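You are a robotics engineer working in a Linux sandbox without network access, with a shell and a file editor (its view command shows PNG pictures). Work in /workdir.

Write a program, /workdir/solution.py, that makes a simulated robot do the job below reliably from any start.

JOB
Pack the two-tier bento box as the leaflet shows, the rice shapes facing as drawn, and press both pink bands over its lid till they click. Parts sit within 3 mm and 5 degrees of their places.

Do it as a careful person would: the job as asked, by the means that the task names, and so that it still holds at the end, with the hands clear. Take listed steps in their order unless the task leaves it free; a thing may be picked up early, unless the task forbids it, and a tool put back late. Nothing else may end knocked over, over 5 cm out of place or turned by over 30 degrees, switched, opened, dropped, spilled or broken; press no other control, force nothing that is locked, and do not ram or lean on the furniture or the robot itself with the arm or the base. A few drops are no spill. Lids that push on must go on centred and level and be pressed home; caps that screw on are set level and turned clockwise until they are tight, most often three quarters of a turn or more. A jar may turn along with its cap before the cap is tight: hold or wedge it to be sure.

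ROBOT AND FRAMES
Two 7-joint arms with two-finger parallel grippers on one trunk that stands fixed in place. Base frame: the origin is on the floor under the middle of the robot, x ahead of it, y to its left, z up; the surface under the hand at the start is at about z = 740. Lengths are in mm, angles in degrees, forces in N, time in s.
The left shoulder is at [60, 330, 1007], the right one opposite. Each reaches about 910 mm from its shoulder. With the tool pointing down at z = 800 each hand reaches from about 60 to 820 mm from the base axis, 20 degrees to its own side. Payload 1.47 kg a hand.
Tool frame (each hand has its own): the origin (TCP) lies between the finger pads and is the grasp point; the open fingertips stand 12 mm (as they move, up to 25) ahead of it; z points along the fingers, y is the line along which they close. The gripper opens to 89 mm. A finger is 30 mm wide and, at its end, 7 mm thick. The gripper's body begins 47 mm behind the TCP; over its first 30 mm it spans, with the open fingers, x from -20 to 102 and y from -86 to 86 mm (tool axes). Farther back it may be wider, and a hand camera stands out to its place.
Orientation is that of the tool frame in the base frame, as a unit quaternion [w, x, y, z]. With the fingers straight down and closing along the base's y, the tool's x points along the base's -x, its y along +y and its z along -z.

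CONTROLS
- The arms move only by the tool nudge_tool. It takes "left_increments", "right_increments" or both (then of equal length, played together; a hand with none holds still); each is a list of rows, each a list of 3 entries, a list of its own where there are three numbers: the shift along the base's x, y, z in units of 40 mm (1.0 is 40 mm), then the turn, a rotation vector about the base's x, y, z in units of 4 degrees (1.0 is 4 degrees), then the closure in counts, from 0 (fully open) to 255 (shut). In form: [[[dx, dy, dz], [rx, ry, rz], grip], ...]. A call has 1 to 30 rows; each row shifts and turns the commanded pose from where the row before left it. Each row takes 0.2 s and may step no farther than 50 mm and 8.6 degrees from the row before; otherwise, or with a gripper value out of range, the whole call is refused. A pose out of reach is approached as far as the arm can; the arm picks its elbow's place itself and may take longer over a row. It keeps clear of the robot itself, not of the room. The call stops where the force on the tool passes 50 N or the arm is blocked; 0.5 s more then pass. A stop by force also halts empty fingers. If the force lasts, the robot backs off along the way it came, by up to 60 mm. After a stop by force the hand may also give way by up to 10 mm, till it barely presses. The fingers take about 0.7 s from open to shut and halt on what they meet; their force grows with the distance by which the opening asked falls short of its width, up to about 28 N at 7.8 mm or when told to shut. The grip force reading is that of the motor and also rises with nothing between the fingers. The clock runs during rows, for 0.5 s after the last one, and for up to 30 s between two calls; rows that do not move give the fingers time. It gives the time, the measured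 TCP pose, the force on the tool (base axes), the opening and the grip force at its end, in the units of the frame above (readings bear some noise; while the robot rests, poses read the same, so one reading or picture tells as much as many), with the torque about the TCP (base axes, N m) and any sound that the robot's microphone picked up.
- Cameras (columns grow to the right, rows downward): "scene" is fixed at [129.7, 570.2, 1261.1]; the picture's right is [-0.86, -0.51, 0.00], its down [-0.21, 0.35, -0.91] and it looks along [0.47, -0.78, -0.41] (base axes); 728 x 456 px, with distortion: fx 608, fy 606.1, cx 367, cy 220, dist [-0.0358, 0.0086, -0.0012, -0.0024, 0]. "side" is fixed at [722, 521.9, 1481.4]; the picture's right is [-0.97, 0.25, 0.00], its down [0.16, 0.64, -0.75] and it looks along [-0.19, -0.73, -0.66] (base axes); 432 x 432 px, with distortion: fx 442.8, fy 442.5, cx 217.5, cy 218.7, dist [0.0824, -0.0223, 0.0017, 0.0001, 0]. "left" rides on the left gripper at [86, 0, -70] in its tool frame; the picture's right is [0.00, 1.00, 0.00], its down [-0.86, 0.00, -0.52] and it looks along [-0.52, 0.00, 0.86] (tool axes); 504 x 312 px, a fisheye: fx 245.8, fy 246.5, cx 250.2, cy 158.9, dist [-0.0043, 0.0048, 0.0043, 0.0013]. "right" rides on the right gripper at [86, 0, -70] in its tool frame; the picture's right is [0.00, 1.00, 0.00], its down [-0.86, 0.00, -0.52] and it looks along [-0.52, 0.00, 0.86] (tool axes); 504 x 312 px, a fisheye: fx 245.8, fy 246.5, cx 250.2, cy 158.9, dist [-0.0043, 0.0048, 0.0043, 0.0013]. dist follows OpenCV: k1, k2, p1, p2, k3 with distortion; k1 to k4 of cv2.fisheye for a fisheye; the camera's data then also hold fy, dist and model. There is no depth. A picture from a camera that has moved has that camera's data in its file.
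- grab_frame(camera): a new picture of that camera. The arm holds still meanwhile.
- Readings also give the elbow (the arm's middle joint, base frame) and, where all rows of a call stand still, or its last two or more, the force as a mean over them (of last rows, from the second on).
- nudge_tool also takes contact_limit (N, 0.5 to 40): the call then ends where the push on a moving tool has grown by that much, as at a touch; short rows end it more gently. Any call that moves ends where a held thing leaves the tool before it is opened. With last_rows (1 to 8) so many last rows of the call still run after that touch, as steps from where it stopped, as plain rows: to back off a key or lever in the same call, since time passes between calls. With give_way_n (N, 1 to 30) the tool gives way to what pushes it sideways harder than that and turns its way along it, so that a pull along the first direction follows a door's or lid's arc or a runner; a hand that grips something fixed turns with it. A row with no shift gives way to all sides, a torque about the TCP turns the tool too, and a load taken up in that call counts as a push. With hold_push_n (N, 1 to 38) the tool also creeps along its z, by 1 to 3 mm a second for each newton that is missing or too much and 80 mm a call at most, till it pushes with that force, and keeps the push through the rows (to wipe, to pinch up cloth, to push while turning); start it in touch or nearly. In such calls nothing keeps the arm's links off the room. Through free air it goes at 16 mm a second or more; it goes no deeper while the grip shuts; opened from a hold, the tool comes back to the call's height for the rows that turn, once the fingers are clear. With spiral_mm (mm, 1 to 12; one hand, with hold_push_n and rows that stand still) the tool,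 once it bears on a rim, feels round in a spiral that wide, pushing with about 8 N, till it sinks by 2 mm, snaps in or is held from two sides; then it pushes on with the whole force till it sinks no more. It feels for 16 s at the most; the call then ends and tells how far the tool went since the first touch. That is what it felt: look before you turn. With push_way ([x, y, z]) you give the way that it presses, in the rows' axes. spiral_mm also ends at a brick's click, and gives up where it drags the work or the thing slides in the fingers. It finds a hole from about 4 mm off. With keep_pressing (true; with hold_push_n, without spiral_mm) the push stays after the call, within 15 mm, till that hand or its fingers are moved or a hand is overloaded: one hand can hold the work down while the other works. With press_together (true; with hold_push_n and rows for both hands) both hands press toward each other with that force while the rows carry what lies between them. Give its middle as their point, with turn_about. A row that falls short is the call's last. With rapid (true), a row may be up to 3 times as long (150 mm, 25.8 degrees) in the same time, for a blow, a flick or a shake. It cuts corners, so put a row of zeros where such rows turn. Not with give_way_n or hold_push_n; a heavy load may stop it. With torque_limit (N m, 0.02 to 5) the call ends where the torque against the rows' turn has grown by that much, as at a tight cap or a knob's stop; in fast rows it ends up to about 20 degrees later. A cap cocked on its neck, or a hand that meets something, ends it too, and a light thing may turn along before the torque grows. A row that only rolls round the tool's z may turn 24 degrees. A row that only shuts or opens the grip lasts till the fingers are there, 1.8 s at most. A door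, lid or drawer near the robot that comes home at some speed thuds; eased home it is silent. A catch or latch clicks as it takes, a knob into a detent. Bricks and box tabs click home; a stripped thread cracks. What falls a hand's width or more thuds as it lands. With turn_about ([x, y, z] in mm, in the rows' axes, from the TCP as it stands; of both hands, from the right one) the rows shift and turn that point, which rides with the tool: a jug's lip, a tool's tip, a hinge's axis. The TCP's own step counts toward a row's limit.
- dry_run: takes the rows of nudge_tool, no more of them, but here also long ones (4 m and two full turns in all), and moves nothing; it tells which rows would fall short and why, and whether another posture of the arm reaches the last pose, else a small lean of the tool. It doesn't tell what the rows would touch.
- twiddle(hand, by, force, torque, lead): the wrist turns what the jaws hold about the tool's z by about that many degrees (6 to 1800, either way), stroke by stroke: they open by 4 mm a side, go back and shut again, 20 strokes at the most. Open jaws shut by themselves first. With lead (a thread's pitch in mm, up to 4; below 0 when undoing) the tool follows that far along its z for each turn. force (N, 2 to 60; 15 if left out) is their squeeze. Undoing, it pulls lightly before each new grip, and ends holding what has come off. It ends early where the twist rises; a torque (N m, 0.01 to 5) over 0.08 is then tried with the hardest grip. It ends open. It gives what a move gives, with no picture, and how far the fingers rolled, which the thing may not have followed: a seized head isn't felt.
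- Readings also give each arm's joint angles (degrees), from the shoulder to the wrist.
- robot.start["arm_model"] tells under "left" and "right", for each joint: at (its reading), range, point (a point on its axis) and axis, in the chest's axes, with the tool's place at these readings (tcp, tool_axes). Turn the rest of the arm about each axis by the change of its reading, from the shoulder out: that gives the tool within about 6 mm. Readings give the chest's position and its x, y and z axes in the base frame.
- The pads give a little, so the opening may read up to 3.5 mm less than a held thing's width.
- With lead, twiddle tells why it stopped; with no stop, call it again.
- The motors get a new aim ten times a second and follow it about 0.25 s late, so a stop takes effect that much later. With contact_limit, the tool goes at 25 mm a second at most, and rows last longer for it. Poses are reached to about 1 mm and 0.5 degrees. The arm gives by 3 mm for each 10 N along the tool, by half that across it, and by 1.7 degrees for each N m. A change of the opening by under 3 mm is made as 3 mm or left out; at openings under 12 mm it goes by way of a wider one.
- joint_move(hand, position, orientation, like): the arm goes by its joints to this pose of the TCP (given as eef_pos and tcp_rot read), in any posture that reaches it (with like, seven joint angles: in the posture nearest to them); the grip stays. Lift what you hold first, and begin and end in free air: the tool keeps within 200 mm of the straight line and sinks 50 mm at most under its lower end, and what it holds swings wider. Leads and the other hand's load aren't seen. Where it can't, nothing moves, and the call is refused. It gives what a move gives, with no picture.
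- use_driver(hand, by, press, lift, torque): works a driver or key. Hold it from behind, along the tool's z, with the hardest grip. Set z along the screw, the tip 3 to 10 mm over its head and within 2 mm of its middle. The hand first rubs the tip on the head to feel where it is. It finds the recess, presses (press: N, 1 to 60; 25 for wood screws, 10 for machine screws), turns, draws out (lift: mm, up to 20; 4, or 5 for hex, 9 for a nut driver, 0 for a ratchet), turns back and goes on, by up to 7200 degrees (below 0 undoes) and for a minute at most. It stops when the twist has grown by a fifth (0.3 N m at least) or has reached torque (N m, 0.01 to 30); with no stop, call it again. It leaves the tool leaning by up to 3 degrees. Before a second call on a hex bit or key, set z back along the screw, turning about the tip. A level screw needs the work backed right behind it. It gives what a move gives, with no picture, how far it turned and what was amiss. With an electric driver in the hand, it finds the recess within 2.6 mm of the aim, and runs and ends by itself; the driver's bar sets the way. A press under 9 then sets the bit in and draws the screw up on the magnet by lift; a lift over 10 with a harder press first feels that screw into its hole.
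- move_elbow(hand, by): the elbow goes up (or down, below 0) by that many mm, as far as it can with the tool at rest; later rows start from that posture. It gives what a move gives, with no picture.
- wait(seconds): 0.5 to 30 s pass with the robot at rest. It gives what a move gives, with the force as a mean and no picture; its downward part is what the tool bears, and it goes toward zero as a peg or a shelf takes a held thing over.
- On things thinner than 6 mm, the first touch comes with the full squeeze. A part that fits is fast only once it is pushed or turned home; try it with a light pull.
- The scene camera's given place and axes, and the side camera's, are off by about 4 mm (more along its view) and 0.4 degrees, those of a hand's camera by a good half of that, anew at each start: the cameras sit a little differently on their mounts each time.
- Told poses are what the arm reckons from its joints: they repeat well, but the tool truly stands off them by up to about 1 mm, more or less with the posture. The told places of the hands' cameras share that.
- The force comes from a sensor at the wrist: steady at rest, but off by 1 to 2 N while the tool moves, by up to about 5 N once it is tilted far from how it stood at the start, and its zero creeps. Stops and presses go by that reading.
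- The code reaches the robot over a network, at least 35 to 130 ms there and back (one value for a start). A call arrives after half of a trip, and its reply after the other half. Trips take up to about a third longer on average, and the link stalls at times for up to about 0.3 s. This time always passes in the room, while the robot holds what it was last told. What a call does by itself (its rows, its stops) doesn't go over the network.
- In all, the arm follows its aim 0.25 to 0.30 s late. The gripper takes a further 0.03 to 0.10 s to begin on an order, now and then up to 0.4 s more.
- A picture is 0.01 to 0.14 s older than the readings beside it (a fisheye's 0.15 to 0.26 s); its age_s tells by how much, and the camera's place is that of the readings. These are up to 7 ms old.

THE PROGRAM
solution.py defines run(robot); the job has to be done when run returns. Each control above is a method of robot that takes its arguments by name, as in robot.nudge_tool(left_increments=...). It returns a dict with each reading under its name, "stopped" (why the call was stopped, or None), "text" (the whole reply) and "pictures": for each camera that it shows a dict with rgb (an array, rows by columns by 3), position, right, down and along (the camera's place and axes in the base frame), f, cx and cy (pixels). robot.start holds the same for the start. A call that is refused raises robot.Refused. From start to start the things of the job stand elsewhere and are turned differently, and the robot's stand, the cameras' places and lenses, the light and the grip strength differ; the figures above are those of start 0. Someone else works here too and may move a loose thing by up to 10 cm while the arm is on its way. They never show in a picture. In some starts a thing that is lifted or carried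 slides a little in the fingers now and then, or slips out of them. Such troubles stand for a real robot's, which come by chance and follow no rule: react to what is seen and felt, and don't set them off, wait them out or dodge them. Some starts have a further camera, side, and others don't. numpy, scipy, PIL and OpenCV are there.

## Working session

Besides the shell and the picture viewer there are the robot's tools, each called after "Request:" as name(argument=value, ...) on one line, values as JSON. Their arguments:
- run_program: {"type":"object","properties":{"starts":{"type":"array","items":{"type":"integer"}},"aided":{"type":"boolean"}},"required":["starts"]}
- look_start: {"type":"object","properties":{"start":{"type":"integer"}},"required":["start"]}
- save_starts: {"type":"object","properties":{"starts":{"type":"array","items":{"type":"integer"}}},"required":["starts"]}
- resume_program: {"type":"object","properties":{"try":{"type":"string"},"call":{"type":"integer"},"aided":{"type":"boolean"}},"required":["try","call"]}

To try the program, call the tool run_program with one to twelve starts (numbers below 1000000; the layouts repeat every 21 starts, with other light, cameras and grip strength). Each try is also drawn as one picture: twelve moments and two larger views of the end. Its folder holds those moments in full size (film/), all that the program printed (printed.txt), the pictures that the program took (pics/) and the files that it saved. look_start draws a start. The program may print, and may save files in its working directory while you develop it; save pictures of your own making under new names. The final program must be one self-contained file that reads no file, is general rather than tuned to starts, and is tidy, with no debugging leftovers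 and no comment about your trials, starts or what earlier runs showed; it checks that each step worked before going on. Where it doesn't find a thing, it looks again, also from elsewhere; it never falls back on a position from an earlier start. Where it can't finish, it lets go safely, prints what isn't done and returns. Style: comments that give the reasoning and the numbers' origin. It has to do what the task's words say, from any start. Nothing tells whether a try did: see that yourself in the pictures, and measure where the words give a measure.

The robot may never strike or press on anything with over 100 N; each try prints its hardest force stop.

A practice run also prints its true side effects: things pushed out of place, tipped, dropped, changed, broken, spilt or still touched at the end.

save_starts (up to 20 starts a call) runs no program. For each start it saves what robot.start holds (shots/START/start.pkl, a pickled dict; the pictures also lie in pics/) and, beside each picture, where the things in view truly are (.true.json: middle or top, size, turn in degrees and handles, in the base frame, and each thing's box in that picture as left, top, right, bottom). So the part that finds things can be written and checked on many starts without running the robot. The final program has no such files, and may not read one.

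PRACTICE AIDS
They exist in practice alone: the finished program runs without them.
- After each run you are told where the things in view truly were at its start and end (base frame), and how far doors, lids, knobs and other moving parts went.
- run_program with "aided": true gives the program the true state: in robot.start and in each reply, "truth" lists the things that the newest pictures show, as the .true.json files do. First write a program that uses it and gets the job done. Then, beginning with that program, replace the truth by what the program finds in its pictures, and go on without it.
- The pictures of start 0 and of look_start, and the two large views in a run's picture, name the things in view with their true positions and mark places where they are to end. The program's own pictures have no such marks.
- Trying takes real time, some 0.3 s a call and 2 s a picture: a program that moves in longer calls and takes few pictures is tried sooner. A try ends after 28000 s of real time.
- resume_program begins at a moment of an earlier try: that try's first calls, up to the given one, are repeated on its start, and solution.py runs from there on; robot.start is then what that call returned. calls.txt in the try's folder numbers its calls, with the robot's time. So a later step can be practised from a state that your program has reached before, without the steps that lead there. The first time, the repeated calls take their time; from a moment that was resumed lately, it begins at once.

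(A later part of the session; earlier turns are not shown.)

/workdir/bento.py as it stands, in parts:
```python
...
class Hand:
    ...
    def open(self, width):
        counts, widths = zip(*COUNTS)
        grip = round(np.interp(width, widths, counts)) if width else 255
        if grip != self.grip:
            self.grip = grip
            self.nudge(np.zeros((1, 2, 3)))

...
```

```bash
cd /workdir && cat src/d_world.py; cat runs/063_start123/log.txt | cut -c1-220 | head -60
```

```text
# ------------------------------------------------------------------------------ finding things

CELL = 2.0
# In this order, so that what is large and plain is known before what could be mistaken for it.
KIT = (['tray'], ['box', 'tier'], ['lid'], ['band'] * 2, ['divider'] * 4, ['roll'] * 2, ['pot'], ['heart'] * 2,
       ['triangle', 'fish cake'], ['cup'] * 2, ['tomato'], ['meatball'])
# Kinds of much the same colour.
ALIKE = (['box', 'tier', 'lid', 'tomato'], ['band', 'heart'], ['triangle', 'fish cake'], ['roll', 'rack'],
         ['cup', 'meatball'])


def cells(x_range, y_range):
    return np.stack(np.meshgrid(np.arange(*x_range, CELL), np.arange(*y_range, CELL), indexing='ij'), -1)


def section(grid, heights, pictures, image_of, known=()):
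    """The mean of what the pictures show at a layer of points, and its weight. Inside a part all
    pictures agree on its colour. Pixels that show known things are left out."""
    points = np.dstack([grid, np.broadcast_to(heights, grid.shape[:2])]).astype(np.float32)
    total = weight = np.zeros(grid.shape[:2])
    for picture in pictures:
        mask = picture.clear.copy()
        for thing in known:
            floor = thing.kind in ('box', 'tier', 'tray')
            for piece in thing.shape.solids[floor:5]:
                picture.paint(mask, carry(thing.pose, piece), 0, 2)
        pixels = picture.pixels(points)
        steep = sample(mask, pixels) * unit(points - picture.eye)[..., 2] ** 2
        total, weight = total + steep * sample(image_of(picture), pixels), weight + steep
    return total / (weight + 1e-6), ramp(weight, 0, 1)


def stencils(shape, pose):
    """A turned shape's section from above, and a ring round it."""
    size = int(np.hypot(shape.radius, shape.height / 2) / CELL) + 8
    inside = np.zeros((2 * size + 1, 2 * size + 1), np.uint8)
    for colour, piece in shape.looks:
        if colour == shape.looks[0][0] and (piece[:, 2].max() >= shape.section or tilt_of(pose) > 50):
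            corners = (carry(pose, piece - shape.middle)[:, 1::-1] / CELL + size) * 16
            cv2.fillConvexPoly(inside, cv2.convexHull(np.round(corners).astype(np.int32)), 1, shift=4)
    away = ndimage.distance_transform_edt(1 - inside) * CELL
    return inside.astype(np.float32), ((away > 4) & (away < 13)).astype(np.float32)


def spots(shape, grid, share, weight, count, side=None):
    """The best places and turns in a section for a shape that stands, or lies on a side:
    (contrast, x, y, yaw)."""
    yaws = np.arange(0, (shape.repeat or 1) if side is None else 360, min(30, 400 / shape.radius))
    both, contrasts = np.dstack([share * weight, weight]).astype(np.float32), []
    for yaw in yaws:
        inside, ring = (cv2.filter2D(both, -1, s / s.sum(), borderType=cv2.BORDER_CONSTANT)
                        for s in stencils(shape, turn(z=yaw) if side is None else turn(z=yaw) @ side))
        contrasts.append(inside[..., 0] / (.7 * inside[..., 1] + .3) - ring[..., 0] / (ring[..., 1] + .05))
    contrast = np.max(contrasts, 0)
    i, j = np.nonzero((contrast >= ndimage.maximum_filter(contrast, 11)) & (contrast > .04))
    return [(contrast[i[k], j[k]], *grid[i[k], j[k]], yaws[np.argmax([c[i[k], j[k]] for c in contrasts])])
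            for k in np.argsort(-contrast[i, j])[:count]]


def step_in(profile, width):
    """The index at which a profile rises most."""
    return np.argmax(np.convolve(np.pad(profile, width, 'edge'), np.repeat([1, -1], width), 'valid'))


def warmth(picture):
    """Wood is much redder than it is blue, wall and paper are not."""
    return ramp(np.log((picture.rgb[..., 0] + 8) / (picture.rgb[..., 2] + 8)), .05, .35).astype(np.float32)


def credit(result):
    """A thing is taken to lean or to lie only if that fits clearly better."""
    return (result.merit * result.outlined) ** .5 * np.interp(tilt_of(result.pose), (0, 18, 50), (1, .95, .9))


def sides(thing):
    """The sides that a thing may lie on. Food may have tumbled before the job began."""
    if not thing.fallen:
        return list(thing.shape.sides) * (thing.kind in FOOD)
    return list(thing.shape.sides) + [OVER] * (thing.kind in ('cup', 'pot'))


def nearest(pictures, point, count):
    pictures = [picture for picture in pictures if picture.shows(point)]
    return sorted(pictures, key=lambda picture: np.linalg.norm(picture.eye - point))[:count]


class World:
    def __init__(self):
        self.reset()

    def reset(self):
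        # Until the table has been surveyed, the hands keep well over it and well off the wall.
        self.wall, self.floor, self.left = -460.0, TABLE + 140, -np.inf
        self.things, self.sill = [Thing('leaflets', shift(850, -600, TABLE))], Thing('sill', shift(y=self.wall))

    def of(self, *kinds):
        return [thing for thing in self.things if thing.kind in kinds]

    @contextmanager
    def without(self, things):
        everything, self.things = self.things, [thing for thing in self.things if thing not in things]
        try:
            yield
        finally:
            self.things = everything

    def area(self):
        """Where things are searched for. Once the kit is known, that is wherever a part may roll."""
        return ((225, 990), (self.wall, self.left)) if self.floor == TABLE else ((270, 990), (self.wall, 330))

    def mark_left(self):
        """Wherever parts of the kit stand, the hands have to go."""
        self.left = max([self.left] + [thing.skin[2][1] + 12 for thing in self.things[1:]])

    def between(self, point):
        """The things that might hide a point, without the one that it lies in."""
        return [thing for thing in self.things if 20 < np.linalg.norm(thing.middle - point) < 200]

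    def ground(self, xy, without=None):
        """The height of what a thing would stand on there."""
        xy = np.asarray(xy, float)[..., :2]
        height = np.full(xy.shape[:-1], TABLE)
        for thing in self.of('tray', 'rack', 'box', 'tier'):
            if thing is not without:
                floor = thing.shape.bounds[0, 1]
                inside = (np.abs((xy - thing.pose[:2, 3]) @ thing.pose[:2, :2]) < floor[:2]).all(-1)
                height = np.where(inside, np.maximum(height, thing.pose[2, 3] + floor[2]), height)
        return height

    def perch(self, thing, points):
        """By how much a thing's points have to be raised to lie on top of all that is under them."""
        low, high = points[:, :2].min(0) - 3, points[:, :2].max(0) + 3
        tops = np.full(((high - low) // 3 + 1).astype(int), TABLE)
        for other in self.things:
            under, first, last = other.skin
            if other is not thing and (first[:2] < high).all() and (last[:2] > low).all():
                under = under[((under[:, :2] > low) & (under[:, :2] < high)).all(1)]
                np.maximum.at(tops, tuple(((under[:, :2] - low) // 3).astype(int).T), under[:, 2])
        return (tops[tuple(((points[:, :2] - low) // 3).astype(int).T)] - points[:, 2]).max()

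    def leaflet_gap(self, x, y, z):
        front, right = self.things[0].pose[:2, 3]
        return np.maximum(.866 * (front - x) + .5 * (z - TABLE), np.maximum(right - y, z - 1005))

    def room_gap(self, points):
        """How far points stay from the table, the wall and its window sill, the leaflets' plane
        and the robot's trunk."""
        x, y, z = np.moveaxis(points, -1, 0)
        _, low, high = self.sill.skin
        sill = np.linalg.norm(points - np.clip(points, low, high), axis=-1)
        sill, leaflets = np.where(sill > 0, sill, -10), self.leaflet_gap(x, y, z)
        trunk = np.hypot(np.maximum(x - 20, 0), np.maximum(np.abs(y) - 150, 0)) - 90
        # The nearest of the other people's things have a low foot, and their handle in its middle.
        foreign = np.maximum(self.left + 14 * (z > TABLE + 30) - y, z - TABLE - 115)
        return np.minimum.reduce([z - self.floor, y - self.wall, sill, leaflets, foreign,
                                  np.where(z < 1150, trunk, np.inf)])

    def gap(self, pose, boxes, ignore, limit):
        """How far boxes at a pose stay from the room and the things, up to a limit."""
        corners = carry(pose, box_corners(boxes))
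        gap = min(limit, self.room_gap(corners).min())
        low, high = corners.min(1) - limit, corners.max(1) + limit
        for thing in self.things + [self.sill]:
            points, first, last = thing.skin
            near = ((low < last) & (high > first)).all(1)
            if thing not in ignore and near.any():
                points = points[((points > low[near].min(0)) & (points < high[near].max(0))).all(1)]
                points = carry(inverse(pose), points)[:, None]
                outside = np.maximum(boxes[near, 0] - points, points - boxes[near, 1])
                gaps = np.linalg.norm(np.maximum(outside, 0), axis=2) + np.minimum(outside.max(2), 0)
                gap = gaps.min(initial=gap)
        return gap

    def find_wall(self, pictures):
        """The wall on the right stands 17 mm behind the edge of the wood."""
        grid = cells((330, 800), (-720, -380))
        wood, weight = section(grid, TABLE, pictures, warmth)
        wood = (wood * weight).sum(0) / (weight.sum(0) + 1)
        self.wall = grid[0, step_in(np.maximum.accumulate(wood), 6), 1] - CELL / 2 - 17
        self.sill.pose = shift(y=self.wall)

    def find_leaflets(self, pictures):
        grid = cells((800, 980), (self.wall + 37, self.wall + 577))
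        paper, _ = section(grid, TABLE + 3, pictures, lambda picture: np.log(picture.rgb[..., 2] + 8))
        front = step_in(np.median(paper[:, 100:], 1), 3)
        # Its end is the first rise that lasts for 60 mm: pale food is shorter, and farther on
        # the tier may hide a piece of it.
        foot = ndimage.grey_opening(np.median(paper[front:front + 5], 0), 30)
        right = step_in(np.maximum.accumulate(foot), 6)
        self.things[0].pose = shift(*grid[front, right] - CELL, TABLE)

    def find_left(self, pictures):
        """Left of the kit stand other people's things, gaily coloured and up to 110 mm high."""
        grid = cells((450, 830), (self.left, self.left + 200))
        gay, weight = section(grid, TABLE + 8, pictures, lambda picture: np.maximum.reduce(
            [picture.share(colour) for colour in ('green', 'yellow', 'pink', 'blue')]), self.things)
        self.left = grid[0, (ndimage.uniform_filter(gay * weight, 5) > .5).any(0).argmax(), 1]

    def add_rack(self, pictures):
        """The dividers stand in a row in a rack, 8 mm over the table."""
        dividers = self.of('divider')
        middle = np.mean([divider.pose[:2, 3] for divider in dividers], 0)
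        self.things.append(Thing('rack', shift(*middle, TABLE) @ turn(z=yaw_of(dividers[0].pose))))
        for divider in dividers:
            divider.pose = self.explain(divider, pictures, *divider.pose[:2, 3], yaw_of(divider.pose)).pose

    def clear_places(self, thing, near, rotation):
        """Three places on the table with room round them for a thing: (x, y, cost)."""
        grid = np.mgrid[300:741:20, self.wall + 140:self.left - 90:20].reshape(2, -1).T
        others = cKDTree(np.vstack([other.skin[0][::5, :2] for other in self.things if other is not thing]))
        outline = carry(rotation, thing.shape.skin[::len(thing.shape.skin) // 60])[:, :2]
        room = others.query(grid[:, None] + outline, distance_upper_bound=100)[0].min(1)
        # Fingers need 65 mm round a part; a band is so tall that it would meet the knuckles too.
        wanted = 95 if thing.kind == 'band' else 65
        cost, places = np.maximum(wanted - room, 0) / 8 + np.linalg.norm(grid - near, axis=1) / 80, []
        # Close under a shoulder the arm is folded up too tightly to lean the hand.
        cost += sum(np.maximum(320 - np.linalg.norm(grid - at[:2], axis=1), 0) for at in SHOULDER.values()) / 10
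        for _ in range(3):
            places.append((*grid[cost.argmin()], cost.min()))
            cost[np.linalg.norm(grid - places[-1][:2], axis=1) < 70] = np.inf
        return places

    def set_down(self, thing, pose):
        """The pose raised or lowered until the thing rests on the ground; by the tray's edge
        that may be either of two heights. What has fallen may also rest on other things."""
        low = carry(pose, thing.shape.corners)[:, 2].min()
        around = carry(pose, thing.shape.middle)[:2] + [(0, 0), (12, 0), (-12, 0), (0, 12), (0, -12)]
        rises = list(np.unique(self.ground(around, thing)) - low)
        # Astride the box, a band hangs 8 mm over the table.
        if thing.fallen and thing.kind == 'band':
            rises.append(TABLE + 8 - low)
        if thing.fallen and (perch := self.perch(thing, carry(pose, thing.shape.skin))) not in rises:
            rises.append(perch)
        return [shift(z=rise) @ pose for rise in rises]

    def at_rest(self, thing, pose):
        """The pose into which a thing sinks when it is let go: onto the side that is lowest."""
        shape = thing.shape
        ways = itertools.product([np.eye(4), *shape.sides, OVER], shape.symmetries)
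        side, symmetry = min(ways, key=lambda way: round(tilt_of(pose @ way[1] @ way[0].T)))
        level = turn(z=yaw_of(pose @ symmetry @ side.T)) @ side
        return self.set_down(thing, shift(*carry(pose, shape.middle)) @ level @ shift(*-shape.middle))[0]

    def fit(self, thing, start, pictures, freedom, reaches=NARROW):
        """A fit among the known things. What is in the tier also fits, smaller and farther off,
        under the tier's floor, so a fit under the ground is worth nothing."""
        result = fit(thing, start, pictures, self.things, freedom, reaches)
        middle = carry(result.pose, thing.shape.middle)
        return result if middle[2] > self.ground(middle, thing) or thing.kind not in FOOD else Fit(result.pose)

    def refine(self, thing, start, pictures):
        """Fits a thing from a start. A divider may lean by 18 degrees in the rack's wide slots.
        Food may lean from the table onto the tray's edge, so it is tried with a free tilt too; a
        small tilt is put down to the fit."""
        if thing.kind == 'divider' and tilt_of(start) < 50:
            top = shift(*carry(start, 25 * UP)) @ turn(z=yaw_of(start))
            return max((self.fit(thing, pose, pictures, STANDING) for lean in (0, -18, 18)
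                        for pose in self.set_down(thing, top @ turn(y=lean) @ shift(z=-25))), key=credit)
        if thing.kind not in FOOD or thing.kind in BALLS or tilt_of(start) > 50:
            return self.fit(thing, start, pictures, STANDING)
        free = self.fit(thing, start, pictures, FREE)
        upright = shift(*carry(free.pose, thing.shape.middle)) @ turn(z=yaw_of(free.pose))
        standing = max((self.fit(thing, pose, pictures, STANDING, NARROW[1:])
                        for pose in self.set_down(thing, upright @ shift(*-thing.shape.middle))),
                       key=lambda result: result.merit)
        around, lowest = carry(free.pose, thing.shape.corners * 1.6), carry(free.pose, thing.shape.corners)[:, 2].min()
        propped = np.ptp(self.ground(around)) > 0 and abs(lowest - TABLE) < 4.5
        return free if propped and 8 < tilt_of(free.pose) < 45 and free.merit > 1.05 * standing.merit else standing

    def explain(self, thing, pictures, x, y, yaw):
        """The best fit for a thing at a spot: standing, lying or, if it fell among others, askew."""
        shape = thing.shape
        standing = [turn(z=yaw + more) for more in range(0, shape.repeat * (thing.kind in FOOD) or 1, 40)]
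        lying = [turn(z=yaw + more) @ side for more in range(0, 360, 30) for side in sides(thing)]
        pictures = nearest(pictures, np.array([x, y, TABLE + shape.section]), 8)

        def best(turns, count):
            rough = [self.fit(thing, start, pictures[:3], ROUGH, (9, 6, 3, 2)) for t in turns
                     for start in self.set_down(thing, shift(x, y) @ t @ shift(*-shape.middle))]
            return sorted(rough, key=lambda result: -result.merit)[:count]

        roughs = best(standing, 3) + best(lying, 1 + 2 * thing.fallen)
        starts = [start for rough in roughs for start in self.set_down(thing, rough.pose)]
        # The pot's bright cap leads the fit, and its dull body may be on either side of that or on top.
        if thing.kind == 'pot':
            for start in [start for start in starts if tilt_of(start) > 50]:
                starts.append(self.at_rest(thing, start @ about(23 * UP, OVER)))
                starts += self.set_down(thing, shift(*carry(start, 23 * UP)) @ OVER) * thing.fallen
        level = max((self.refine(thing, start, pictures) for start in starts), key=credit)
        if not thing.fallen or self.gap(shift(z=12) @ level.pose, shape.bounds, (thing,), 10) >= 10:
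            return level
        askew = max((self.fit(thing, rough.pose, pictures, FREE, (12, 9, 9, 6, 4, 2.5, 2, 2))
                     for rough in roughs), key=lambda result: result.merit)
        return askew if askew.merit > 1.2 * level.merit else level

    def sightings(self, kind, pictures, area, count, fallen=False):
        """What looks like a thing of a kind in an area (x and y ranges) and is not known yet,
        the likeliest first. The leaflet's drawings of the parts seem to lie behind it."""
        shape, grid, places, found = SHAPES[kind], cells(*area), [], []
        floors = [self.ground(grid) if kind in FOOD or fallen and kind == 'divider' else TABLE]
        known = self.things
        if fallen:
            # It may lie on a rim or on the lid, or in front of things that are of another colour.
            floors += [TABLE + 45, TABLE + 90]
            known = [thing for thing in known if any({kind, thing.kind} <= set(alike) for alike in ALIKE + ([kind],))]
        # Food that lies looks much like food that stands; a divider or a band does not.
        for side, floor in itertools.product([None] + list(shape.sides[:fallen and kind not in FOOD]), floors):
            heights = floor + (shape.section if side is None else np.ptp(carry(side, shape.corners)[:, 2]))
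            share, weight = section(grid, heights, pictures, lambda p: p.share(shape.looks[0][0]), known)
            share *= self.leaflet_gap(*grid.transpose(2, 0, 1), heights) > 0
            places += spots(shape, grid, share, weight, count, side)
        places = sorted(places, reverse=True)[:count]
        for contrast, x, y, yaw in places:
            if contrast > .45 * places[0][0]:
                thing = Thing(kind, shift(x, y, TABLE))
                thing.fallen = fallen
                best = self.explain(thing, pictures, x, y, yaw)
                # Other people's things on the left include some that look much like food.
                thing.pose, thing.score = best.pose, best.merit * (.4 if kind in FOOD and y > self.left else 1)
                taken = any(np.linalg.norm(other.middle - thing.middle) < 16 and other.kind not in ('tray', 'rack')
                            and .75 < other.shape.radius / shape.radius < 1.33 for other in self.things)
                if thing.score > .04 and self.leaflet_gap(*thing.middle) > 0 and not taken:
                    found.append(thing)
        return sorted(found, key=lambda thing: -thing.score)

    def search(self, kinds, pictures):
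        """Kinds that share a colour are searched for together: the best sharing out of the spots wins."""
        options = {kind: [None] + self.sightings(kind, pictures, self.area(), len(kinds) + 3) for kind in set(kinds)}
        choices = ([thing for thing in choice if thing] for choice in itertools.product(*map(options.get, kinds)))
        return max((choice for choice in choices
                    if all(np.linalg.norm(a.middle - b.middle) > 22 for a, b in itertools.combinations(choice, 2))),
                   key=lambda choice: sum(thing.score for thing in choice))

    def search_again(self, thing, pictures, place, within):
        """The likeliest poses, round a place, of a thing that is no longer where it was."""
        area = [(max(low, min(at, high) - within), min(high, max(at, low) + within))
                for (low, high), at in zip(self.area(), place)]
        with self.without([thing]):
            return [sighting.pose for sighting in self.sightings(thing.kind, pictures, area, 4, thing.fallen)[:2]]
1s c1 p0  SETBACK the right arm has no free way 
4s c4 p0  SETBACK the right arm has no free way 
7s c7 p0  SETBACK the right arm has no free way 
9s c10 p0  SETBACK the right arm has no free way 
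12s c13 p0  SETBACK the right arm has no free way 
15s c16 p0  SETBACK the right arm has no free way 
18s c19 p0  SETBACK the right arm has no free way 
20s c22 p0  SETBACK the right arm has no free way 
23s c25 p0  SETBACK the right arm has no free way 
26s c28 p0  SETBACK the right arm has no free way 
28s c31 p0  SETBACK the right arm has no free way 
31s c34 p0  SETBACK the right arm has no free way 
34s c37 p0  SETBACK the right arm has no free way 
36s c40 p0  SETBACK the right arm has no free way 
36s c40 p0  SETBACK the right arm has no free way 
38s c42 p0  SETBACK the right arm has no free way 
40s c44 p0  SETBACK the right arm has no free way 
42s c46 p0  SETBACK the right arm has no free way 
44s c48 p0  SETBACK the right arm has no free way 
46s c50 p0  SETBACK the right arm has no free way 
48s c52 p0  SETBACK the right arm has no free way 
50s c54 p0  SETBACK the right arm has no free way 
52s c56 p0  SETBACK the right arm has no free way 
54s c58 p0  SETBACK the right arm has no free way 
56s c60 p0  SETBACK the right arm has no free way 
58s c62 p0  SETBACK the right arm has no free way 
60s c64 p0  SETBACK the right arm has no free way 
62s c66 p0  SETBACK the right arm has no free way 
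```

```bash
cd /workdir && ls runs/063_start123 runs/063_start123/pics | head -30; head -12 runs/063_start123/calls.txt | cut -c1-600; cat src/z_dev.py; cat sm.py; ls shots | tr '\n' ' '
```

```text
runs/063_start123:
calls.txt
film
film.png
frames.pkl
log.txt
pics
printed.txt
solution.py

runs/063_start123/pics:
000_left.json
000_left.png
000_right.json
000_right.png
000_scene.json
000_scene.png
000_side.json
000_side.png
1 1.2 s nudge_tool
2 2.4 s wait
3 3.2 s nudge_tool
4 4.0 s nudge_tool
5 5.1 s wait
6 5.9 s nudge_tool
7 6.7 s nudge_tool
8 7.8 s wait
9 8.6 s nudge_tool
10 9.4 s nudge_tool
11 10.5 s wait
12 11.3 s nudge_tool


# ---- dev hooks
import time as _t, traceback as _tb, pickle as _pk
_K={'bento box':'box','bento lid':'lid','cherry tomato':'tomato','green divider':'divider','heart onigiri':'heart','meatball':'meatball','omelette roll':'roll','orange food cup':'cup','triangle onigiri':'triangle','upper bento tier':'tier','fish cake':'fish cake'}
def _kind(n): return _K.get(n) or ('band' if 'band' in n else 'pot' if 'pot' in n or 'sauce' in n else n)
_S={'t':0,'truth':[],'n':0,'calls':0}
_L=open('log.txt','w')
def _log(*a): print(f"{_S['t']:.0f}s c{_S['calls']} p{_S['n']}",*a,file=_L,flush=True)
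def _f(p): return f"{p[0,3]:.1f},{p[1,3]:.1f},{p[2,3]:.1f} y{yaw_of(p):.1f} t{tilt_of(p):.1f}"
def _tru(th):
    c=[t for t in _S['truth'] or [] if _kind(t['name'])==th.kind]
    if not c: return None
    m=th.middle if th.kind!='triangle' else carry(th.pose,np.array([0,4.1,13]))
    t=min(c,key=lambda t:np.linalg.norm(t['centre']-m)); return t
def _ts(th):
    t=_tru(th)
    if not t: return ''
    e=th.middle-t['centre']
    return f"| true {t['centre']} y{t['yaw']} t{t['tilt']} err {e.round(1)}"+(f" dy{wrap(yaw_of(th.pose)-t['yaw'],th.shape.repeat):.1f}" if th.shape.repeat else '')
class _R:
    def __init__(s,r): s.r=r;s.start=r.start;s.Refused=r.Refused
    def __getattr__(s,n):
        def g(**k):
            r=getattr(s.r,n)(**k);_S['calls']+=1;_S['t']=r.get('time_s',_S['t'])
            if n=='grab_frame': _S['n']+=1;_S['truth']=r.get('truth')
            if r.get('stopped') or r.get('heard'): _log('   ..',n,(r.get('stopped') or '').replace('; the commanded pose now lies on the row\'s line, as far along as the tool got','').replace('the force on the tool changed by as much as was asked','touch'),r.get('heard') or '',[ (r[h+'_eef_pos'],r[h+'_wrist_force']) for h in('left','right') if h+'_increments' in k or k.get('hand')==h])
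            return r
        return g
def _wrap(cls,name,pre=None,post=None):
    o=getattr(cls,name)
    def w(*a,**k):
        if pre: pre(*a,**k)
        r=o(*a,**k)
        if post: post(r,*a,**k)
        return r
    setattr(cls,name,w)
_fit=fit
def fit(*a,**k):
    r=_fit(*a,**k);_S['fit']=r;return r
def _m(): r=_S['fit'];return f"m{r.merit:.2f} e{r.edges:.2f} w{r.weakest:.2f}"
_fr=[]
def _frame(r,h): _fr.append({k:v for k,v in r.items() if k!='rgb'}|{'side':h.side,'joints':h.joints,'left':h.world.left,'n':_S['n'],'truth':_S['truth'],'mount':h.mount,'white':h.white,'things':[(t.kind,t.pose) for t in h.world.things],'wall':h.world.wall})
_wrap(Hand,'frame',post=_frame)
_wrap(World,'explain',post=lambda r,*a:_S.__setitem__('ex',r))
_wrap(Job,'survey',post=lambda r,j:_log('survey wall',j.world.wall,'leaf',j.world.things[0].pose[:2,3],' '.join(f"{t.kind}:{t.score:.2f}" for t in j.world.things[1:])))
_wrap(Job,'pack',pre=lambda j,s:_log('==',s.kind,s.place))
_wrap(Job,'locate',post=lambda r,j,t:_log(' locate',t.kind,_f(t.pose),f"m{_S['ex'].merit:.2f}",_ts(t)))
_wrap(Job,'set_aside',pre=lambda j,t,*a:_log(' ASIDE',t.kind))
_wrap(Job,'make_room',pre=lambda j,t,*a:_log(' ROOM',t.kind))
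_wrap(Job,'take',pre=lambda j,c:_log(' take',c.hand.side,_f(c.thing.pose@inverse(c.held)@DOWN),np.array(c.jaws)))
_wrap(Hand,'grasp',pre=lambda h,t,*a:_log('  hover',_f(t.pose),_m(),_ts(t)),post=lambda r,h,*a:_log('  grip',h.opening,h.squeeze,h.force))
_wrap(Job,'check_load',pre=lambda j:j.hand.load and _S.get('ln')!=_S['n'] and (_S.__setitem__('ln',_S['n']) or _log('  load',j.hand.opening,j.hand.squeeze,_ts(j.hand.load) if j.plan.release is not None else '')))
def _press(h,o=Hand.press):
    n=h.nudge;t=[];p=h.tool[:3,3].copy()
    def w(*a,**k): r=n(*a,**k);t.append(f"{h.tool[:3,3]-p}{h.force.round()}");return r
    h.nudge=w;r=o(h);del h.nudge;_log('  PRESS',r,*t[1::2][-6:],t[-2]);return r
Hand.press=_press
_wrap(Hand,'shut',post=lambda r,h,w:h.squeeze<1.2 and w!=24 and _log('  weak',w,h.opening,h.squeeze))
_wrap(Job,'measure_stack',post=lambda r,j,h,p:_log('  stack','' if r else 'MOVED',_f(h.pose),_m(),_ts(h)))
_wrap(Job,'let_go',pre=lambda j,*a:_log('  release',_f(j.hand.tool@j.hand.held),j.hand.force,j.hand.squeeze))
def _err(r,j,s,h,t):
    a,b=_tru(h),_tru(t);x=''
    if a and b: x=f"true {(turn(z=-yaw_of(h.pose))[:3,:3]@(np.array(b['centre'])-a['centre']-(t.kind=='triangle')*4.1*turn(z=b['yaw'])[:3,1]))[:2]-s.place[:2]} y{b['yaw']-a['yaw']} t{b['tilt']} z{b['foot_top_z'][0]}"
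    _log('  RESULT',t.kind,r,_f(inverse(h.pose@shift(*s.place))@t.pose),_m() if t.kind not in BALLS else f"mo{_S['mo'][-1]:.2f}",x)
_wrap(Job,'inspect',post=lambda r,j,s,h,*a:_err(r,j,s,h,j.done[s]))
_wrap(Job,'press_home',post=lambda r,j,t:_log(' FEEL',t.kind,r,_ts(t)))
_wrap(Job,'is_reversed',post=lambda r,j,t,w:_log(' REVERSED',t.kind,r,np.round(_S.pop('face',[]),3).tolist(),_ts(t)))
_mo=mottle
def mottle(*a): r=_mo(*a);_S['mo']=[r];return r
def _rec(f):
    def g(*a): r=f(*a);_S.setdefault('face',[]).append(r);return r
    return g
rings,roughness=_rec(rings),_rec(roughness)
_wrap(Job,'point_at',post=lambda r,j,t,*a:_log('  point',t.kind,j.hand.side,j.hand.opening,_f(r[1]@DOWN)))
_wrap(Job,'lift_ball',pre=lambda j,s,h,a:_log(' LIFT',s.kind,a))
_wrap(Job,'drag',pre=lambda j,t,g:_log(' DRAG',t.kind))
_o=Setback.__init__
def _sb(s,*a): _o(s,*a);_log(' SETBACK',a[0][:60],_m() if 'fit' in _S else '')
Setback.__init__=_sb
np.set_printoptions(precision=1,suppress=True,linewidth=200)
def _gl(r,h,j):
    d=h.joints-j;e=np.linalg.norm((forward(h.side,h.joints)[1]-forward(h.side,j)[1])[0,0]);g=h.arm_gap(forward(h.side,h.joints)[1])[0]
    if e>50 or g<0 or distance(h.tool,h.aim)>4: _log('  drift',d,f"elbow {e:.0f} gap {g:.0f} off {distance(h.tool,h.aim):.1f}")
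_wrap(Hand,'glide',post=_gl)
_run=run
DRILL=None
def _drop(j,lean,h):
    H=j.hand;t=H.load;x,y,_=j.world.clear_places(t,(450,-200),np.eye(4))[0]
    j.plan.step=None
    for yaw in range(0,360,45):
        g=shift(x,y,TABLE+h)@turn(z=yaw)@turn(*lean)@inverse(H.held)
        if H.route(g): H.travel(g);break
    t.traces.insert(0,t.pose);w=j.plan.jaws;H.open(w.wide);H.shut(w.grip);_log(' FORCED',t.kind)
    try: j.recover()
    except Setback: pass
def _drill(robot):
    j=Job(robot);j.persist(j.survey);j.persist(j.bring_box);box=j.stack[0];rng=np.random.default_rng(int(abs(j.hands[0].mount[0,3])*1e3))
    for what in DRILL:
        kind=what.rstrip('!');s=next(s for s in STEPS if s.kind==kind);s=s._replace(holder='box',place=(*s.place[:2],s.place[2]+{'box':0,'tier':39,'lid':84}[s.holder]));_log('==',what)
        try:
            if what[-1]=='!':
                t=j.world.of(kind)[0];t.fallen=True;j.is_reversed=lambda *a:j.__dict__.pop('is_reversed') and True
            else:
                j.persist(j.fetch,s,box);_drop(j,(0,25) if kind in('divider','band') else 50*unit(rng.normal(size=2)),25 if kind=='divider' else 60)
            def get():
                j.resume_carry()
                if not j.hand.load: j.fetch(s,box)
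            j.persist(get);t=j.plan.thing;j.persist(lambda:j.hand.load and j.put_down(j.plan.origin));t.fallen=False;t.passed_over=9
            j.picture_of(t.middle,200);_log(' DRILL',kind,_ts(t))
        except Setback: _log(' DRILL FAILED',kind)
    j.persist(j.finish)
def run(robot):
    t0=_t.time()
    import threading,os,sys
    def bark():
        _log('WATCHDOG',''.join(_tb.format_stack(sys._current_frames()[me]))[-1500:]);_pk.dump(_fr,open('frames.pkl','wb'));os._exit(1)
    me=threading.get_ident();dog=threading.Timer(4200,bark);dog.daemon=True;dog.start()
    try: (_drill if DRILL else _run)(_R(robot))
    except Exception: _log(_tb.format_exc()[-900:]);print('CRASH',_tb.format_exc()[-100:])
    dog.cancel();_pk.dump(_fr,open('frames.pkl','wb'))
    print(f"end {_S['t']:.0f}s calls {_S['calls']} pics {_S['n']} real {_t.time()-t0:.0f}")
# sm.py RUN : per start the setbacks and the true end state
import sys,glob,re,pickle,numpy as np,itertools
sys.path.insert(0,'.')
from bento import turn,wrap
for d in sorted(glob.glob(f'runs/{sys.argv[1]}_start*'),key=lambda d:int(d.split('start')[1])):
    L=open(d+'/log.txt').read().split('\n');ev=[];last={};step=None
    for l in L:
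        if m:=re.search(r'== (.*)',l): step=m[1]
        if m:=re.search(r'^(\d+)s.*(SETBACK|DRAG|FEEL|REVERSED|FORCED|DRILL|Traceback|WATCHDOG) ?(.*)',l):
            t=re.sub(r' m\d\.\d\d e.*|\|.*|the |\(stopped.*','',m[3]).strip();ev.append((m[1],('' if m[2]=='SETBACK' else m[2]+' ')+t))
        if 'Traceback' in l: ev.append(('','CRASH'))
        if m:=re.search(r'RESULT ([a-z ]+) (\[[^\]]*\]|None)',l): last[step]=(m[1],m[2])
    ev=[e for e in ev if not re.search('did not get there|stopped on its way|FEEL tier True',e[1])]
    out=[f"{g[0][0]}:{k}"+(f"x{len(g)}" if len(g)>1 else '') for k,g in((k,list(g)) for k,g in itertools.groupby(ev,key=lambda e:e[1]))]
    F=pickle.load(open(d+'/frames.pkl','rb'));T=F[-1]['truth'] or [];bad=[];worst=(0,'')
    B={t['name']:t for t in T}
    if 'bento box' in B:
        yaw=wrap(B['bento box']['yaw']+90,180)-90
        for t in T:
            n=t['name'];c=np.array(t['centre'])-('triangle' in n)*4.1*turn(z=t['yaw'])[:3,1]
            h=B.get('upper bento tier') if c[2]>790 and 'tier' not in n else B['bento box']
            x,y,_=turn(z=-yaw)[:3,:3]@(c-h['centre'])
            P=[(28.3,0),(-28.3,0)] if 'divider' in n else [(57,0),(-57,0)] if 'heart' in n else [(-57,21.5),(-57,-21.5)] if 'cup' in n else [(0,21.5),(0,-21.5)] if 'roll' in n else [(-57,21.5)] if 'meat' in n else [(-57,-21.5)] if 'tomato' in n else [(57,-21)] if 'fish' in n else [(0,0)]
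            e=min(np.hypot(x-a,y-b) for a,b in P);rep=360 if 'heart' in n else 120 if 'tri' in n else 180 if 'div' in n or 'bento' in n else 0
            dy=abs(wrap(t['yaw']-yaw,rep)) if rep else 0;tl=0 if 'meat' in n or 'tomato' in n else t['tilt']
            worst=max(worst,(round(e,1),n.split()[-1]))
            if e>2.6 or dy>4 or tl>4: bad.append(f"{n.split()[-1] if 'oni' not in n else n[:5]} {e:.1f} y{dy:.0f} t{tl}")
    print(f"## {d.split('start')[1]} {[l for l in L if l[:1].isdigit()][-1].split()[0]} worst {worst[0]} {worst[1]} BAD {bad} own:",*[f"{k[:4]}{v.split()[0][1:] if v!='None' else v}" for k,v in last.values() if k in('pot','fish cake','band')]);print('  ','; '.join(out)[:int(sys.argv[2]) if sys.argv[2:] else 600])
0 1 10 11 12 13 14 15 16 17 18 19 2 20 21 22 23 24 25 26 27 28 29 3 30 31 32 33 34 35 36 37 38 39 4 5 6 7 8 9 
```

View /workdir/runs/063_start123/film.png

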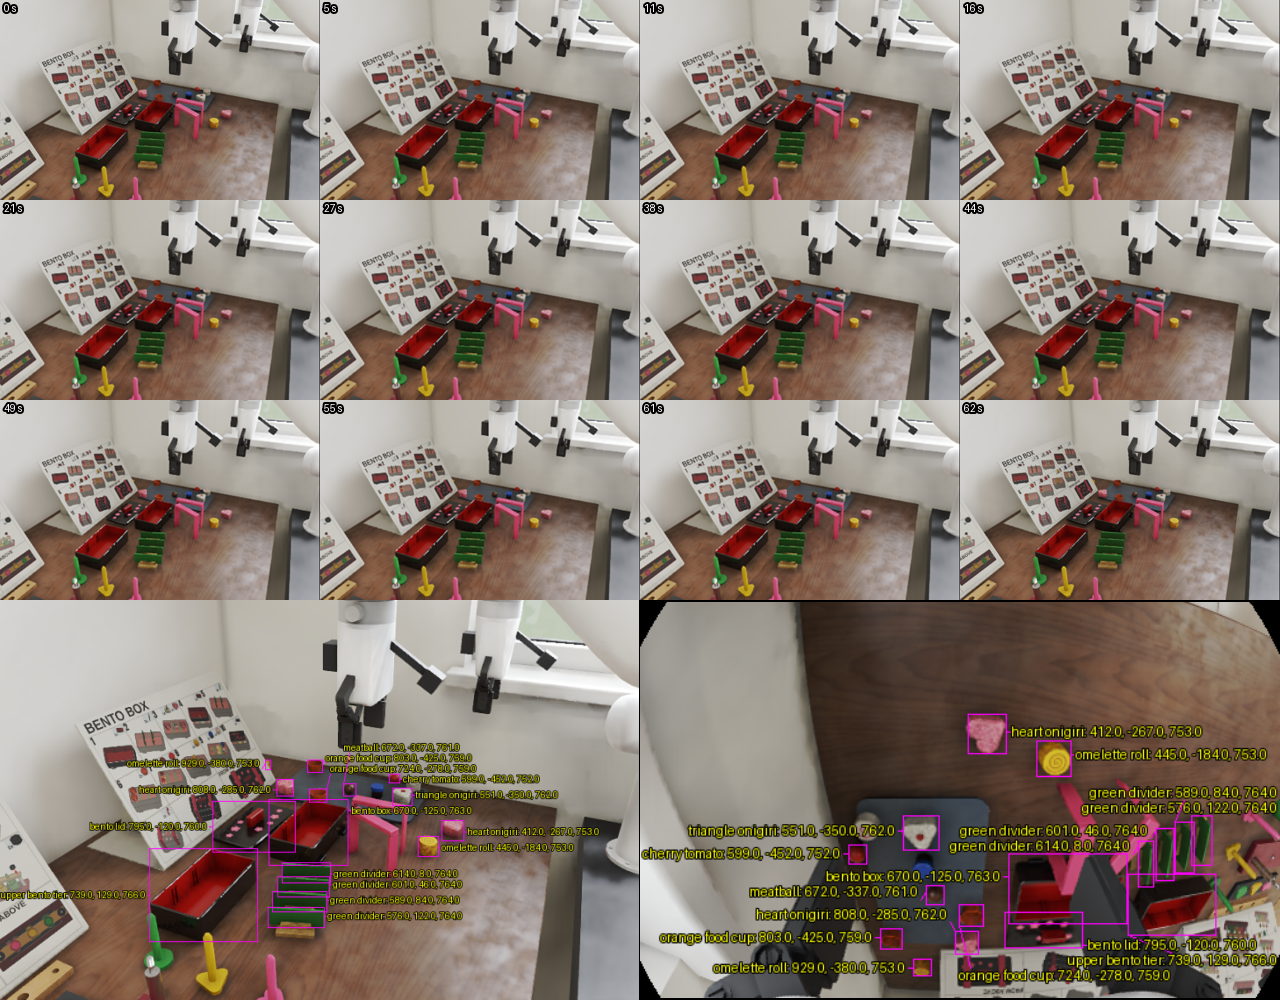

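Request:
save_starts(starts=[123])

```text
shots/123: start.pkl, pics/000_scene.true.json, pics/000_right.true.json, pics/000_left.true.json, pics/000_side.true.json
```

```bash
cd /workdir && cat sim.py; cat > t48.py <<'E'
import pickle,glob,numpy as np
np.set_printoptions(precision=0,suppress=True,linewidth=200)
for f in sorted(glob.glob('shots/*/start.pkl'),key=lambda f:(int(f.split('/')[1])%21,int(f.split('/')[1]))):
    s=pickle.load(open(f,'rb'));n=int(f.split('/')[1])
    print(n%21,n,np.array(s['left_eef_pos']),np.array(s['left_joint angles']),np.array(s['right_eef_pos']),np.array(s['right_joint angles']))
E
python t48.py
```

```text
# kinematic test of the planner on all layouts, perception replaced by the survey's poses
import sys,pickle,time,numpy as np,traceback
import bento
from bento import *
np.set_printoptions(precision=0,suppress=True,linewidth=200)
WORLDS=pickle.load(open('worlds.pkl','rb'))
class Kin:
    class Refused(Exception): pass
    def __init__(s,st):
        s.start=pickle.load(open(f'shots/{st}/start.pkl','rb'));s.r={k:v for k,v in s.start.items() if k!='pictures'};s.t=0;s.notes=[]
    def pose(s,h):
        w,*x=s.r[h+'_tcp_rot'];p=shift(*s.r[h+'_eef_pos']);p[:3,:3]=Rotation.from_quat([*x,w]).as_matrix();return p
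    def put(s,h,p,like):
        J,_=postures(h,p)
        if len(J):
            D=J-like;d=np.maximum(np.abs(D[:,[1,3,4,5,6]]).max(1),np.abs(D[:,0]+D[:,2]));s.r[h+'_joint angles']=J[d.argmin()]
            if d.min()>25: s.notes.append(f'jump{d.min():.0f}:{[f.name for f in traceback.extract_stack() if f.name not in ("w","go","move")][-5:-4]}{like}{J[d.argmin()]}')
        else: s.notes.append('unreach')
        x,y,z,w=Rotation.from_matrix(p[:3,:3]).as_quat();s.r[h+'_tcp_rot']=[w,x,y,z];s.r[h+'_eef_pos']=p[:3,3]
    def nudge_tool(s,**k):
        for h in('left','right'):
            if h+'_increments' in k:
                p=s.pose(h)
                for d,r,g in k[h+'_increments']: p=shift(*np.array(d)*40)@about(p[:3,3],turn(*np.array(r)*4))@p;s.t+=.2
                s.put(h,p,np.array(s.r[h+'_joint angles']));c,w=zip(*COUNTS[::-1]);s.r[h+'_grip_width']=float(np.interp(g,c,w))
        s.t+=.6;return dict(s.r,stopped=None,heard='snap' if 'hold_push_n' in k else None)
    def joint_move(s,hand,position,orientation,like):
        s.t+=1+np.abs(np.array(like)-s.r[hand+'_joint angles']).max()/50
        s.r[hand+'_eef_pos'],s.r[hand+'_tcp_rot'],s.r[hand+'_joint angles']=position,orientation,like;return dict(s.r,stopped=None)
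    def wait(s,seconds): s.t+=seconds;return dict(s.r,stopped=None)
bento.ball_in_cup=lambda t,c,p:t.pose
bento.fit=lambda t,start,*a,**k:Fit(start,1,99,1,1)
World.explain=lambda s,t,*a:Fit(t.pose,1,99,1,1)
World.refine=lambda s,t,*a,**k:Fit(t.pose,1,99,1,1)
Hand.look=lambda h:View(h.lens,h.tool,h.opening,h.mount)
_g=Hand.grasp
def g(h,t,jaws,held): h.open(jaws.grip);h.opening=h.robot.r[h.side+'_grip_width']=jaws.width;h.load,h.held,h.gripped=t,held,jaws.width;h.squeeze=h.robot.r[h.side+'_grasp_force']=5
Hand.grasp=g
Job.check_load=lambda j:None
Job.measure_stack=lambda j,h,p:True
Hand.press=lambda h:True
_gl=Hand.glide
def gl(h,j):
    n=len(h.robot.notes);_gl(h,j);del h.robot.notes[n:]
Hand.glide=gl
OUT=[]
def wrapm(c,n,f):
    o=getattr(c,n)
    def w(*a,**k): f(*a,**k);return o(*a,**k)
    setattr(c,n,w)
wrapm(Job,'take',lambda j,p:OUT.append((p.thing.kind[:4] if p.release is not None else '*'+p.thing.kind[:4].upper())+p.hand.side[0].upper()*(p.release is None)+(f'{tilt_of(p.thing.pose@inverse(p.held)@DOWN):.0f}/{tilt_of(p.goal@inverse(p.held)@DOWN):.0f}' if p.release is None else '')))
wrapm(Job,'make_room',lambda j,t,*a:OUT.append('ROOM'))
_o=Setback.__init__
def _sb(s,*a): _o(s,*a);OUT.append(f'[{a[0]}:{[f.name for f in traceback.extract_stack() if f.name!='w'][-4:-2]}]')
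Setback.__init__=_sb
0 and wrapm(Hand,"swing",lambda h,j,t:h.load and (t@h.held)[2,3]>TABLE+(135 if h.load.kind not in("box","tier","band","lid") else 99 if h.load.kind in("box","tier") else 185) and OUT.append(f"[{h.load.kind[:4]}^{(t@h.held)[2,3]-TABLE:.0f}]"))
def make(st):
    R=Kin(st);j=Job(R);W=j.world;T,W.wall,W.left=WORLDS[st];W.things=[Thing(k,p) for k,p in T];W.floor=TABLE;W.sill.pose=shift(y=W.wall)
    D=W.of('divider')
    for d in D: d.pose[2,3]=748
    if not W.of('rack'): W.things.append(Thing('rack',shift(*np.mean([d.pose[:2,3] for d in D],0),TABLE)@turn(z=yaw_of(D[0].pose))))
    W.mark_left()
    for h in j.hands: R.joint_move(h.side,REST[h.side][:3,3],[1,0,0,0],postures(h.side,REST[h.side])[0][0]);R.put(h.side,REST[h.side],h.posture(REST[h.side])[0] if h.posture(REST[h.side]) else 0);h.read(R.r);h.aim=h.tool;h.settle()
    R.notes=[]
    return R,j
def one(st):
    OUT.clear();R,j=make(st);t0=time.time()
    try:
        j.persist(j.bring_box)
        for s in STEPS: j.persist(j.pack,s)
        j.hand.park()
    except Setback as e: OUT.append('FAIL')
    o=[x for x in OUT if x[0] in'*[RF'];o=[x for i,x in enumerate(o) if i==0 or x!=o[i-1]]
    print(st,f'{R.t:.0f}s real{time.time()-t0:.0f} box',j.world.of('box')[0].pose[:2,3],' '.join(o),R.notes,flush=True)
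if __name__=='__main__':
    from multiprocessing import Pool
    with Pool(2) as p: p.map(one,[int(a) for a in sys.argv[1:]] or range(21),1)
0 0 [ 462.  -16. 1055.] [  32.   10.   10.   90.   -2.   80. -138.] [ 350. -472. 1014.] [-64. -36.  30. 137.  17.  76. 136.]
0 21 [ 462.  -21. 1088.] [  32.   12.   11.   83.   -2.   86. -137.] [ 397. -440. 1082.] [-62. -30.  33. 121.  16.  85. 146.]
1 1 [ 458.   66. 1019.] [  29.    0.    4.  108.    0.   72. -146.] [ 422. -382. 1062.] [-60. -31.  40. 122.  19.  83. 153.]
1 22 [ 462.   24. 1026.] [  26.    5.   12.  101.   -1.   74. -142.] [ 391. -364. 1076.] [-63. -41.  39. 124.  24.  89. 148.]
2 2 [ 463.    1. 1011.] [  29.    8.   11.  100.   -2.   72. -140.] [ 395. -522. 1095.] [-70. -22.  32. 114.  11.  85. 139.]
2 23 [ 503.  -17. 1022.] [  21.   18.   21.   86.   -6.   77. -138.] [ 418. -491. 1095.] [-78. -24.  43. 112.  16.  86. 141.]
3 3 [455.  85. 995.] [  27.   -2.    4.  114.    0.   67. -148.] [ 460. -347.  990.] [  73.  -37.  -62.  126.  -33.   76. -154.]
3 24 [ 390.   36. 1095.] [  39.   -7.    3.  104.    0.   83. -139.] [ 407. -382. 1094.] [-68. -36.  41. 119.  23.  91. 148.]
4 4 [ 462.   16. 1028.] [  24.    6.   15.   99.   -2.   74. -141.] [ 410. -288. 1031.] [  64.  -38.  -44.  129.  -26.   81. -149.]
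4 25 [ 385.   73. 1077.] [  47.  -13.   -7.  112.   -2.   80. -140.] [ 365. -284. 1088.] [  54.  -40.  -30.  126.  -19.   90. -150.]
5 5 [ 460.   51. 1001.] [  29.    2.    6.  109.   -0.   69. -145.] [ 341. -313. 1016.] [-67. -65.  43. 139.  39.  96. 140.]
5 26 [ 388.   56. 1071.] [  36.  -10.    3.  111.    1.   79. -140.] [ 449. -442. 1094.] [-73. -22.  46. 110.  16.  86. 149.]
6 6 [444. 133. 986.] [  40.   -8.  -12.  122.   -2.   66. -151.] [ 411. -280. 1095.] [  69.  -37.  -42.  118.  -24.   91. -148.]
6 27 [ 443.  136. 1008.] [  40.   -9.  -12.  120.   -2.   69. -151.] [ 435. -295.  999.] [  70.  -35.  -53.  129.  -28.   76. -150.]
7 7 [ 388.   51. 1084.] [  33.   -9.    7.  108.    1.   82. -141.] [ 452. -375. 1045.] [-60. -25.  44. 120.  17.  78. 158.]
7 28 [ 463.   22. 1078.] [  25.    6.   13.   92.   -1.   82. -142.] [ 355. -297. 1095.] [  57.  -44.  -31.  126.  -21.   94. -148.]
8 8 [ 459.   63. 1001.] [  29.    1.    5.  110.   -0.   69. -146.] [ 391. -363. 1069.] [-63. -41.  40. 125.  25.  89. 148.]
8 29 [461.  32. 990.] [  24.    5.   13.  107.   -1.   68. -142.] [ 371. -341. 1074.] [-54. -43.  34. 128.  23.  90. 153.]
9 9 [ 389.   45. 1089.] [  35.   -8.    5.  106.    1.   82. -140.] [ 434. -327. 1033.] [  64.  -35.  -50.  125.  -26.   81. -155.]
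9 30 [ 531.   31. 1059.] [   7.   18.   32.   81.  -10.   83. -141.] [ 417. -373. 1057.] [-62. -34.  42. 124.  22.  84. 152.]
10 10 [ 463.   12. 1010.] [  25.    7.   14.  102.   -2.   71. -140.] [ 422. -368. 1041.] [-57. -32.  41. 126.  20.  80. 155.]
10 31 [463.   4. 992.] [  25.    9.   15.  103.   -2.   69. -139.] [ 377. -398. 1094.] [-63. -39.  34. 122.  21.  91. 145.]
11 11 [460. -51. 987.] [  39.   15.    5.   94.   -1.   70. -136.] [ 398. -375. 1068.] [-64. -38.  40. 125.  24.  87. 148.]
11 32 [ 462.  -27. 1073.] [  32.   12.   11.   85.   -2.   83. -137.] [ 372. -431. 1095.] [-61. -35.  30. 122.  17.  89. 144.]
12 12 [457.  78. 995.] [  28.   -1.    4.  113.    0.   68. -148.] [ 468. -360. 1011.] [  71.  -34.  -61.  122.  -30.   78. -159.]
12 33 [460.  56. 988.] [  27.    2.    8.  111.   -0.   67. -145.] [ 444. -298. 1004.] [-66. -37.  56. 127.  31.  78. 157.]
13 13 [ 462.   24. 1042.] [  25.    5.   13.   98.   -1.   76. -142.] [ 371. -277. 1070.] [  52.  -38.  -30.  128.  -18.   86. -151.]
13 34 [ 389.   46. 1067.] [  34.   -9.    7.  110.    1.   79. -140.] [ 396. -382. 1077.] [-60. -36.  36. 123.  20.  87. 150.]
14 14 [462. -34. 990.] [  28.   14.   16.   97.   -4.   70. -135.] [ 357. -432. 1094.] [-62. -38.  29. 124.  18.  90. 142.]
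14 35 [ 460.  -52. 1015.] [  38.   15.    7.   90.   -2.   75. -135.] [ 404. -467. 1074.] [-64. -26.  33. 120.  14.  83. 144.]
15 15 [ 461.   39. 1006.] [  24.    4.   12.  106.   -1.   70. -144.] [ 404. -310. 1053.] [  61.  -39.  -42.  127.  -25.   85. -152.]
15 36 [ 461.   39. 1003.] [  24.    4.   12.  106.   -1.   70. -143.] [ 325. -330. 1004.] [-64. -65.  41. 144.  36.  93. 139.]
16 16 [ 390.   46. 1094.] [  36.   -8.    4.  105.    1.   83. -140.] [ 443. -412. 1095.] [-71. -26.  45. 112.  18.  87. 150.]
16 37 [461.  40. 990.] [  24.    4.   12.  108.   -1.   68. -144.] [ 367. -348. 1048.] [-82. -63.  45. 130.  40. 101. 132.]
17 17 [ 389.   42. 1094.] [  40.   -8.    1.  104.    0.   83. -139.] [ 428. -319. 1028.] [-65. -39.  51. 126.  30.  82. 154.]
17 38 [ 387.   60. 1082.] [  37.  -11.    2.  110.    0.   81. -141.] [ 433. -313. 1037.] [-64. -38.  51. 124.  29.  83. 156.]
18 18 [ 462.   -6. 1053.] [  25.    9.   16.   92.   -3.   79. -138.] [ 412. -404. 1094.] [-70. -34.  42. 117.  22.  90. 146.]
18 39 [ 463.    4. 1020.] [  29.    8.   11.   99.   -2.   74. -140.] [ 385. -309. 1093.] [  59.  -40.  -36.  122.  -23.   92. -152.]
18 123 [ 512.   26. 1054.] [  14.   14.   24.   86.   -6.   81. -142.] [ 388. -356. 1025.] [-91. -69.  51. 130.  48. 103. 126.]
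19 19 [ 476.  122. 1034.] [  19.   -3.    7.  109.    0.   74. -154.] [ 408. -345. 1068.] [-66. -41.  44. 123.  27.  89. 150.]
20 20 [457.  72. 995.] [  27.   -0.    6.  112.    0.   68. -147.] [ 418. -316. 1056.] [  61.  -36.  -44.  124.  -24.   84. -154.]
```

Request:
save_starts(starts=[300,301,302,303,304,305,306,307,308,309,310,311,312,313,314,315,316,317,318,319])

```text
shots/300: start.pkl, pics/000_scene.true.json, pics/000_right.true.json, pics/000_left.true.json, pics/000_side.true.json
shots/301: start.pkl, pics/000_scene.true.json, pics/000_right.true.json, pics/000_left.true.json, pics/000_side.true.json
shots/302: start.pkl, pics/000_scene.true.json, pics/000_right.true.json, pics/000_left.true.json, pics/000_side.true.json
shots/303: start.pkl, pics/000_scene.true.json, pics/000_right.true.json, pics/000_left.true.json, pics/000_side.true.json
shots/304: start.pkl, pics/000_scene.true.json, pics/000_right.true.json, pics/000_left.true.json, pics/000_side.true.json
shots/305: start.pkl, pics/000_scene.true.json, pics/000_right.true.json, pics/000_left.true.json, pics/000_side.true.json
shots/306: start.pkl, pics/000_scene.true.json, pics/000_right.true.json, pics/000_left.true.json, pics/000_side.true.json
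shots/307: start.pkl, pics/000_scene.true.json, pics/000_right.true.json, pics/000_left.true.json, pics/000_side.true.json
shots/308: start.pkl, pics/000_scene.true.json, pics/000_right.true.json, pics/000_left.true.json, pics/000_side.true.json
shots/309: start.pkl, pics/000_scene.true.json, pics/000_right.true.json, pics/000_left.true.json, pics/000_side.true.json
shots/310: start.pkl, pics/000_scene.true.json, pics/000_right.true.json, pics/000_left.true.json, pics/000_side.true.json
shots/311: start.pkl, pics/000_scene.true.json, pics/000_right.true.json, pics/000_left.true.json, pics/000_side.true.json
shots/312: start.pkl, pics/000_scene.true.json, pics/000_right.true.json, pics/000_left.true.json, pics/000_side.true.json
shots/313: start.pkl, pics/000_scene.true.json, pics/000_right.true.json, pics/000_left.true.json, pics/000_side.true.json
shots/314: start.pkl, pics/000_scene.true.json, pics/000_right.true.json, pics/000_left.true.json, pics/000_side.true.json
shots/315: start.pkl, pics/000_scene.true.json, pics/000_right.true.json, pics/000_left.true.json, pics/000_side.true.json
shots/316: start.pkl, pics/000_scene.true.json, pics/000_right.true.json, pics/000_left.true.json, pics/000_side.true.json
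shots/317: start.pkl, pics/000_scene.true.json, pics/000_right.true.json, pics/000_left.true.json, pics/000_side.true.json
shots/318: start.pkl, pics/000_scene.true.json, pics/000_right.true.json, pics/000_left.true.json, pics/000_side.true.json
shots/319: start.pkl, pics/000_scene.true.json, pics/000_right.true.json, pics/000_left.true.json, pics/000_side.true.json
```

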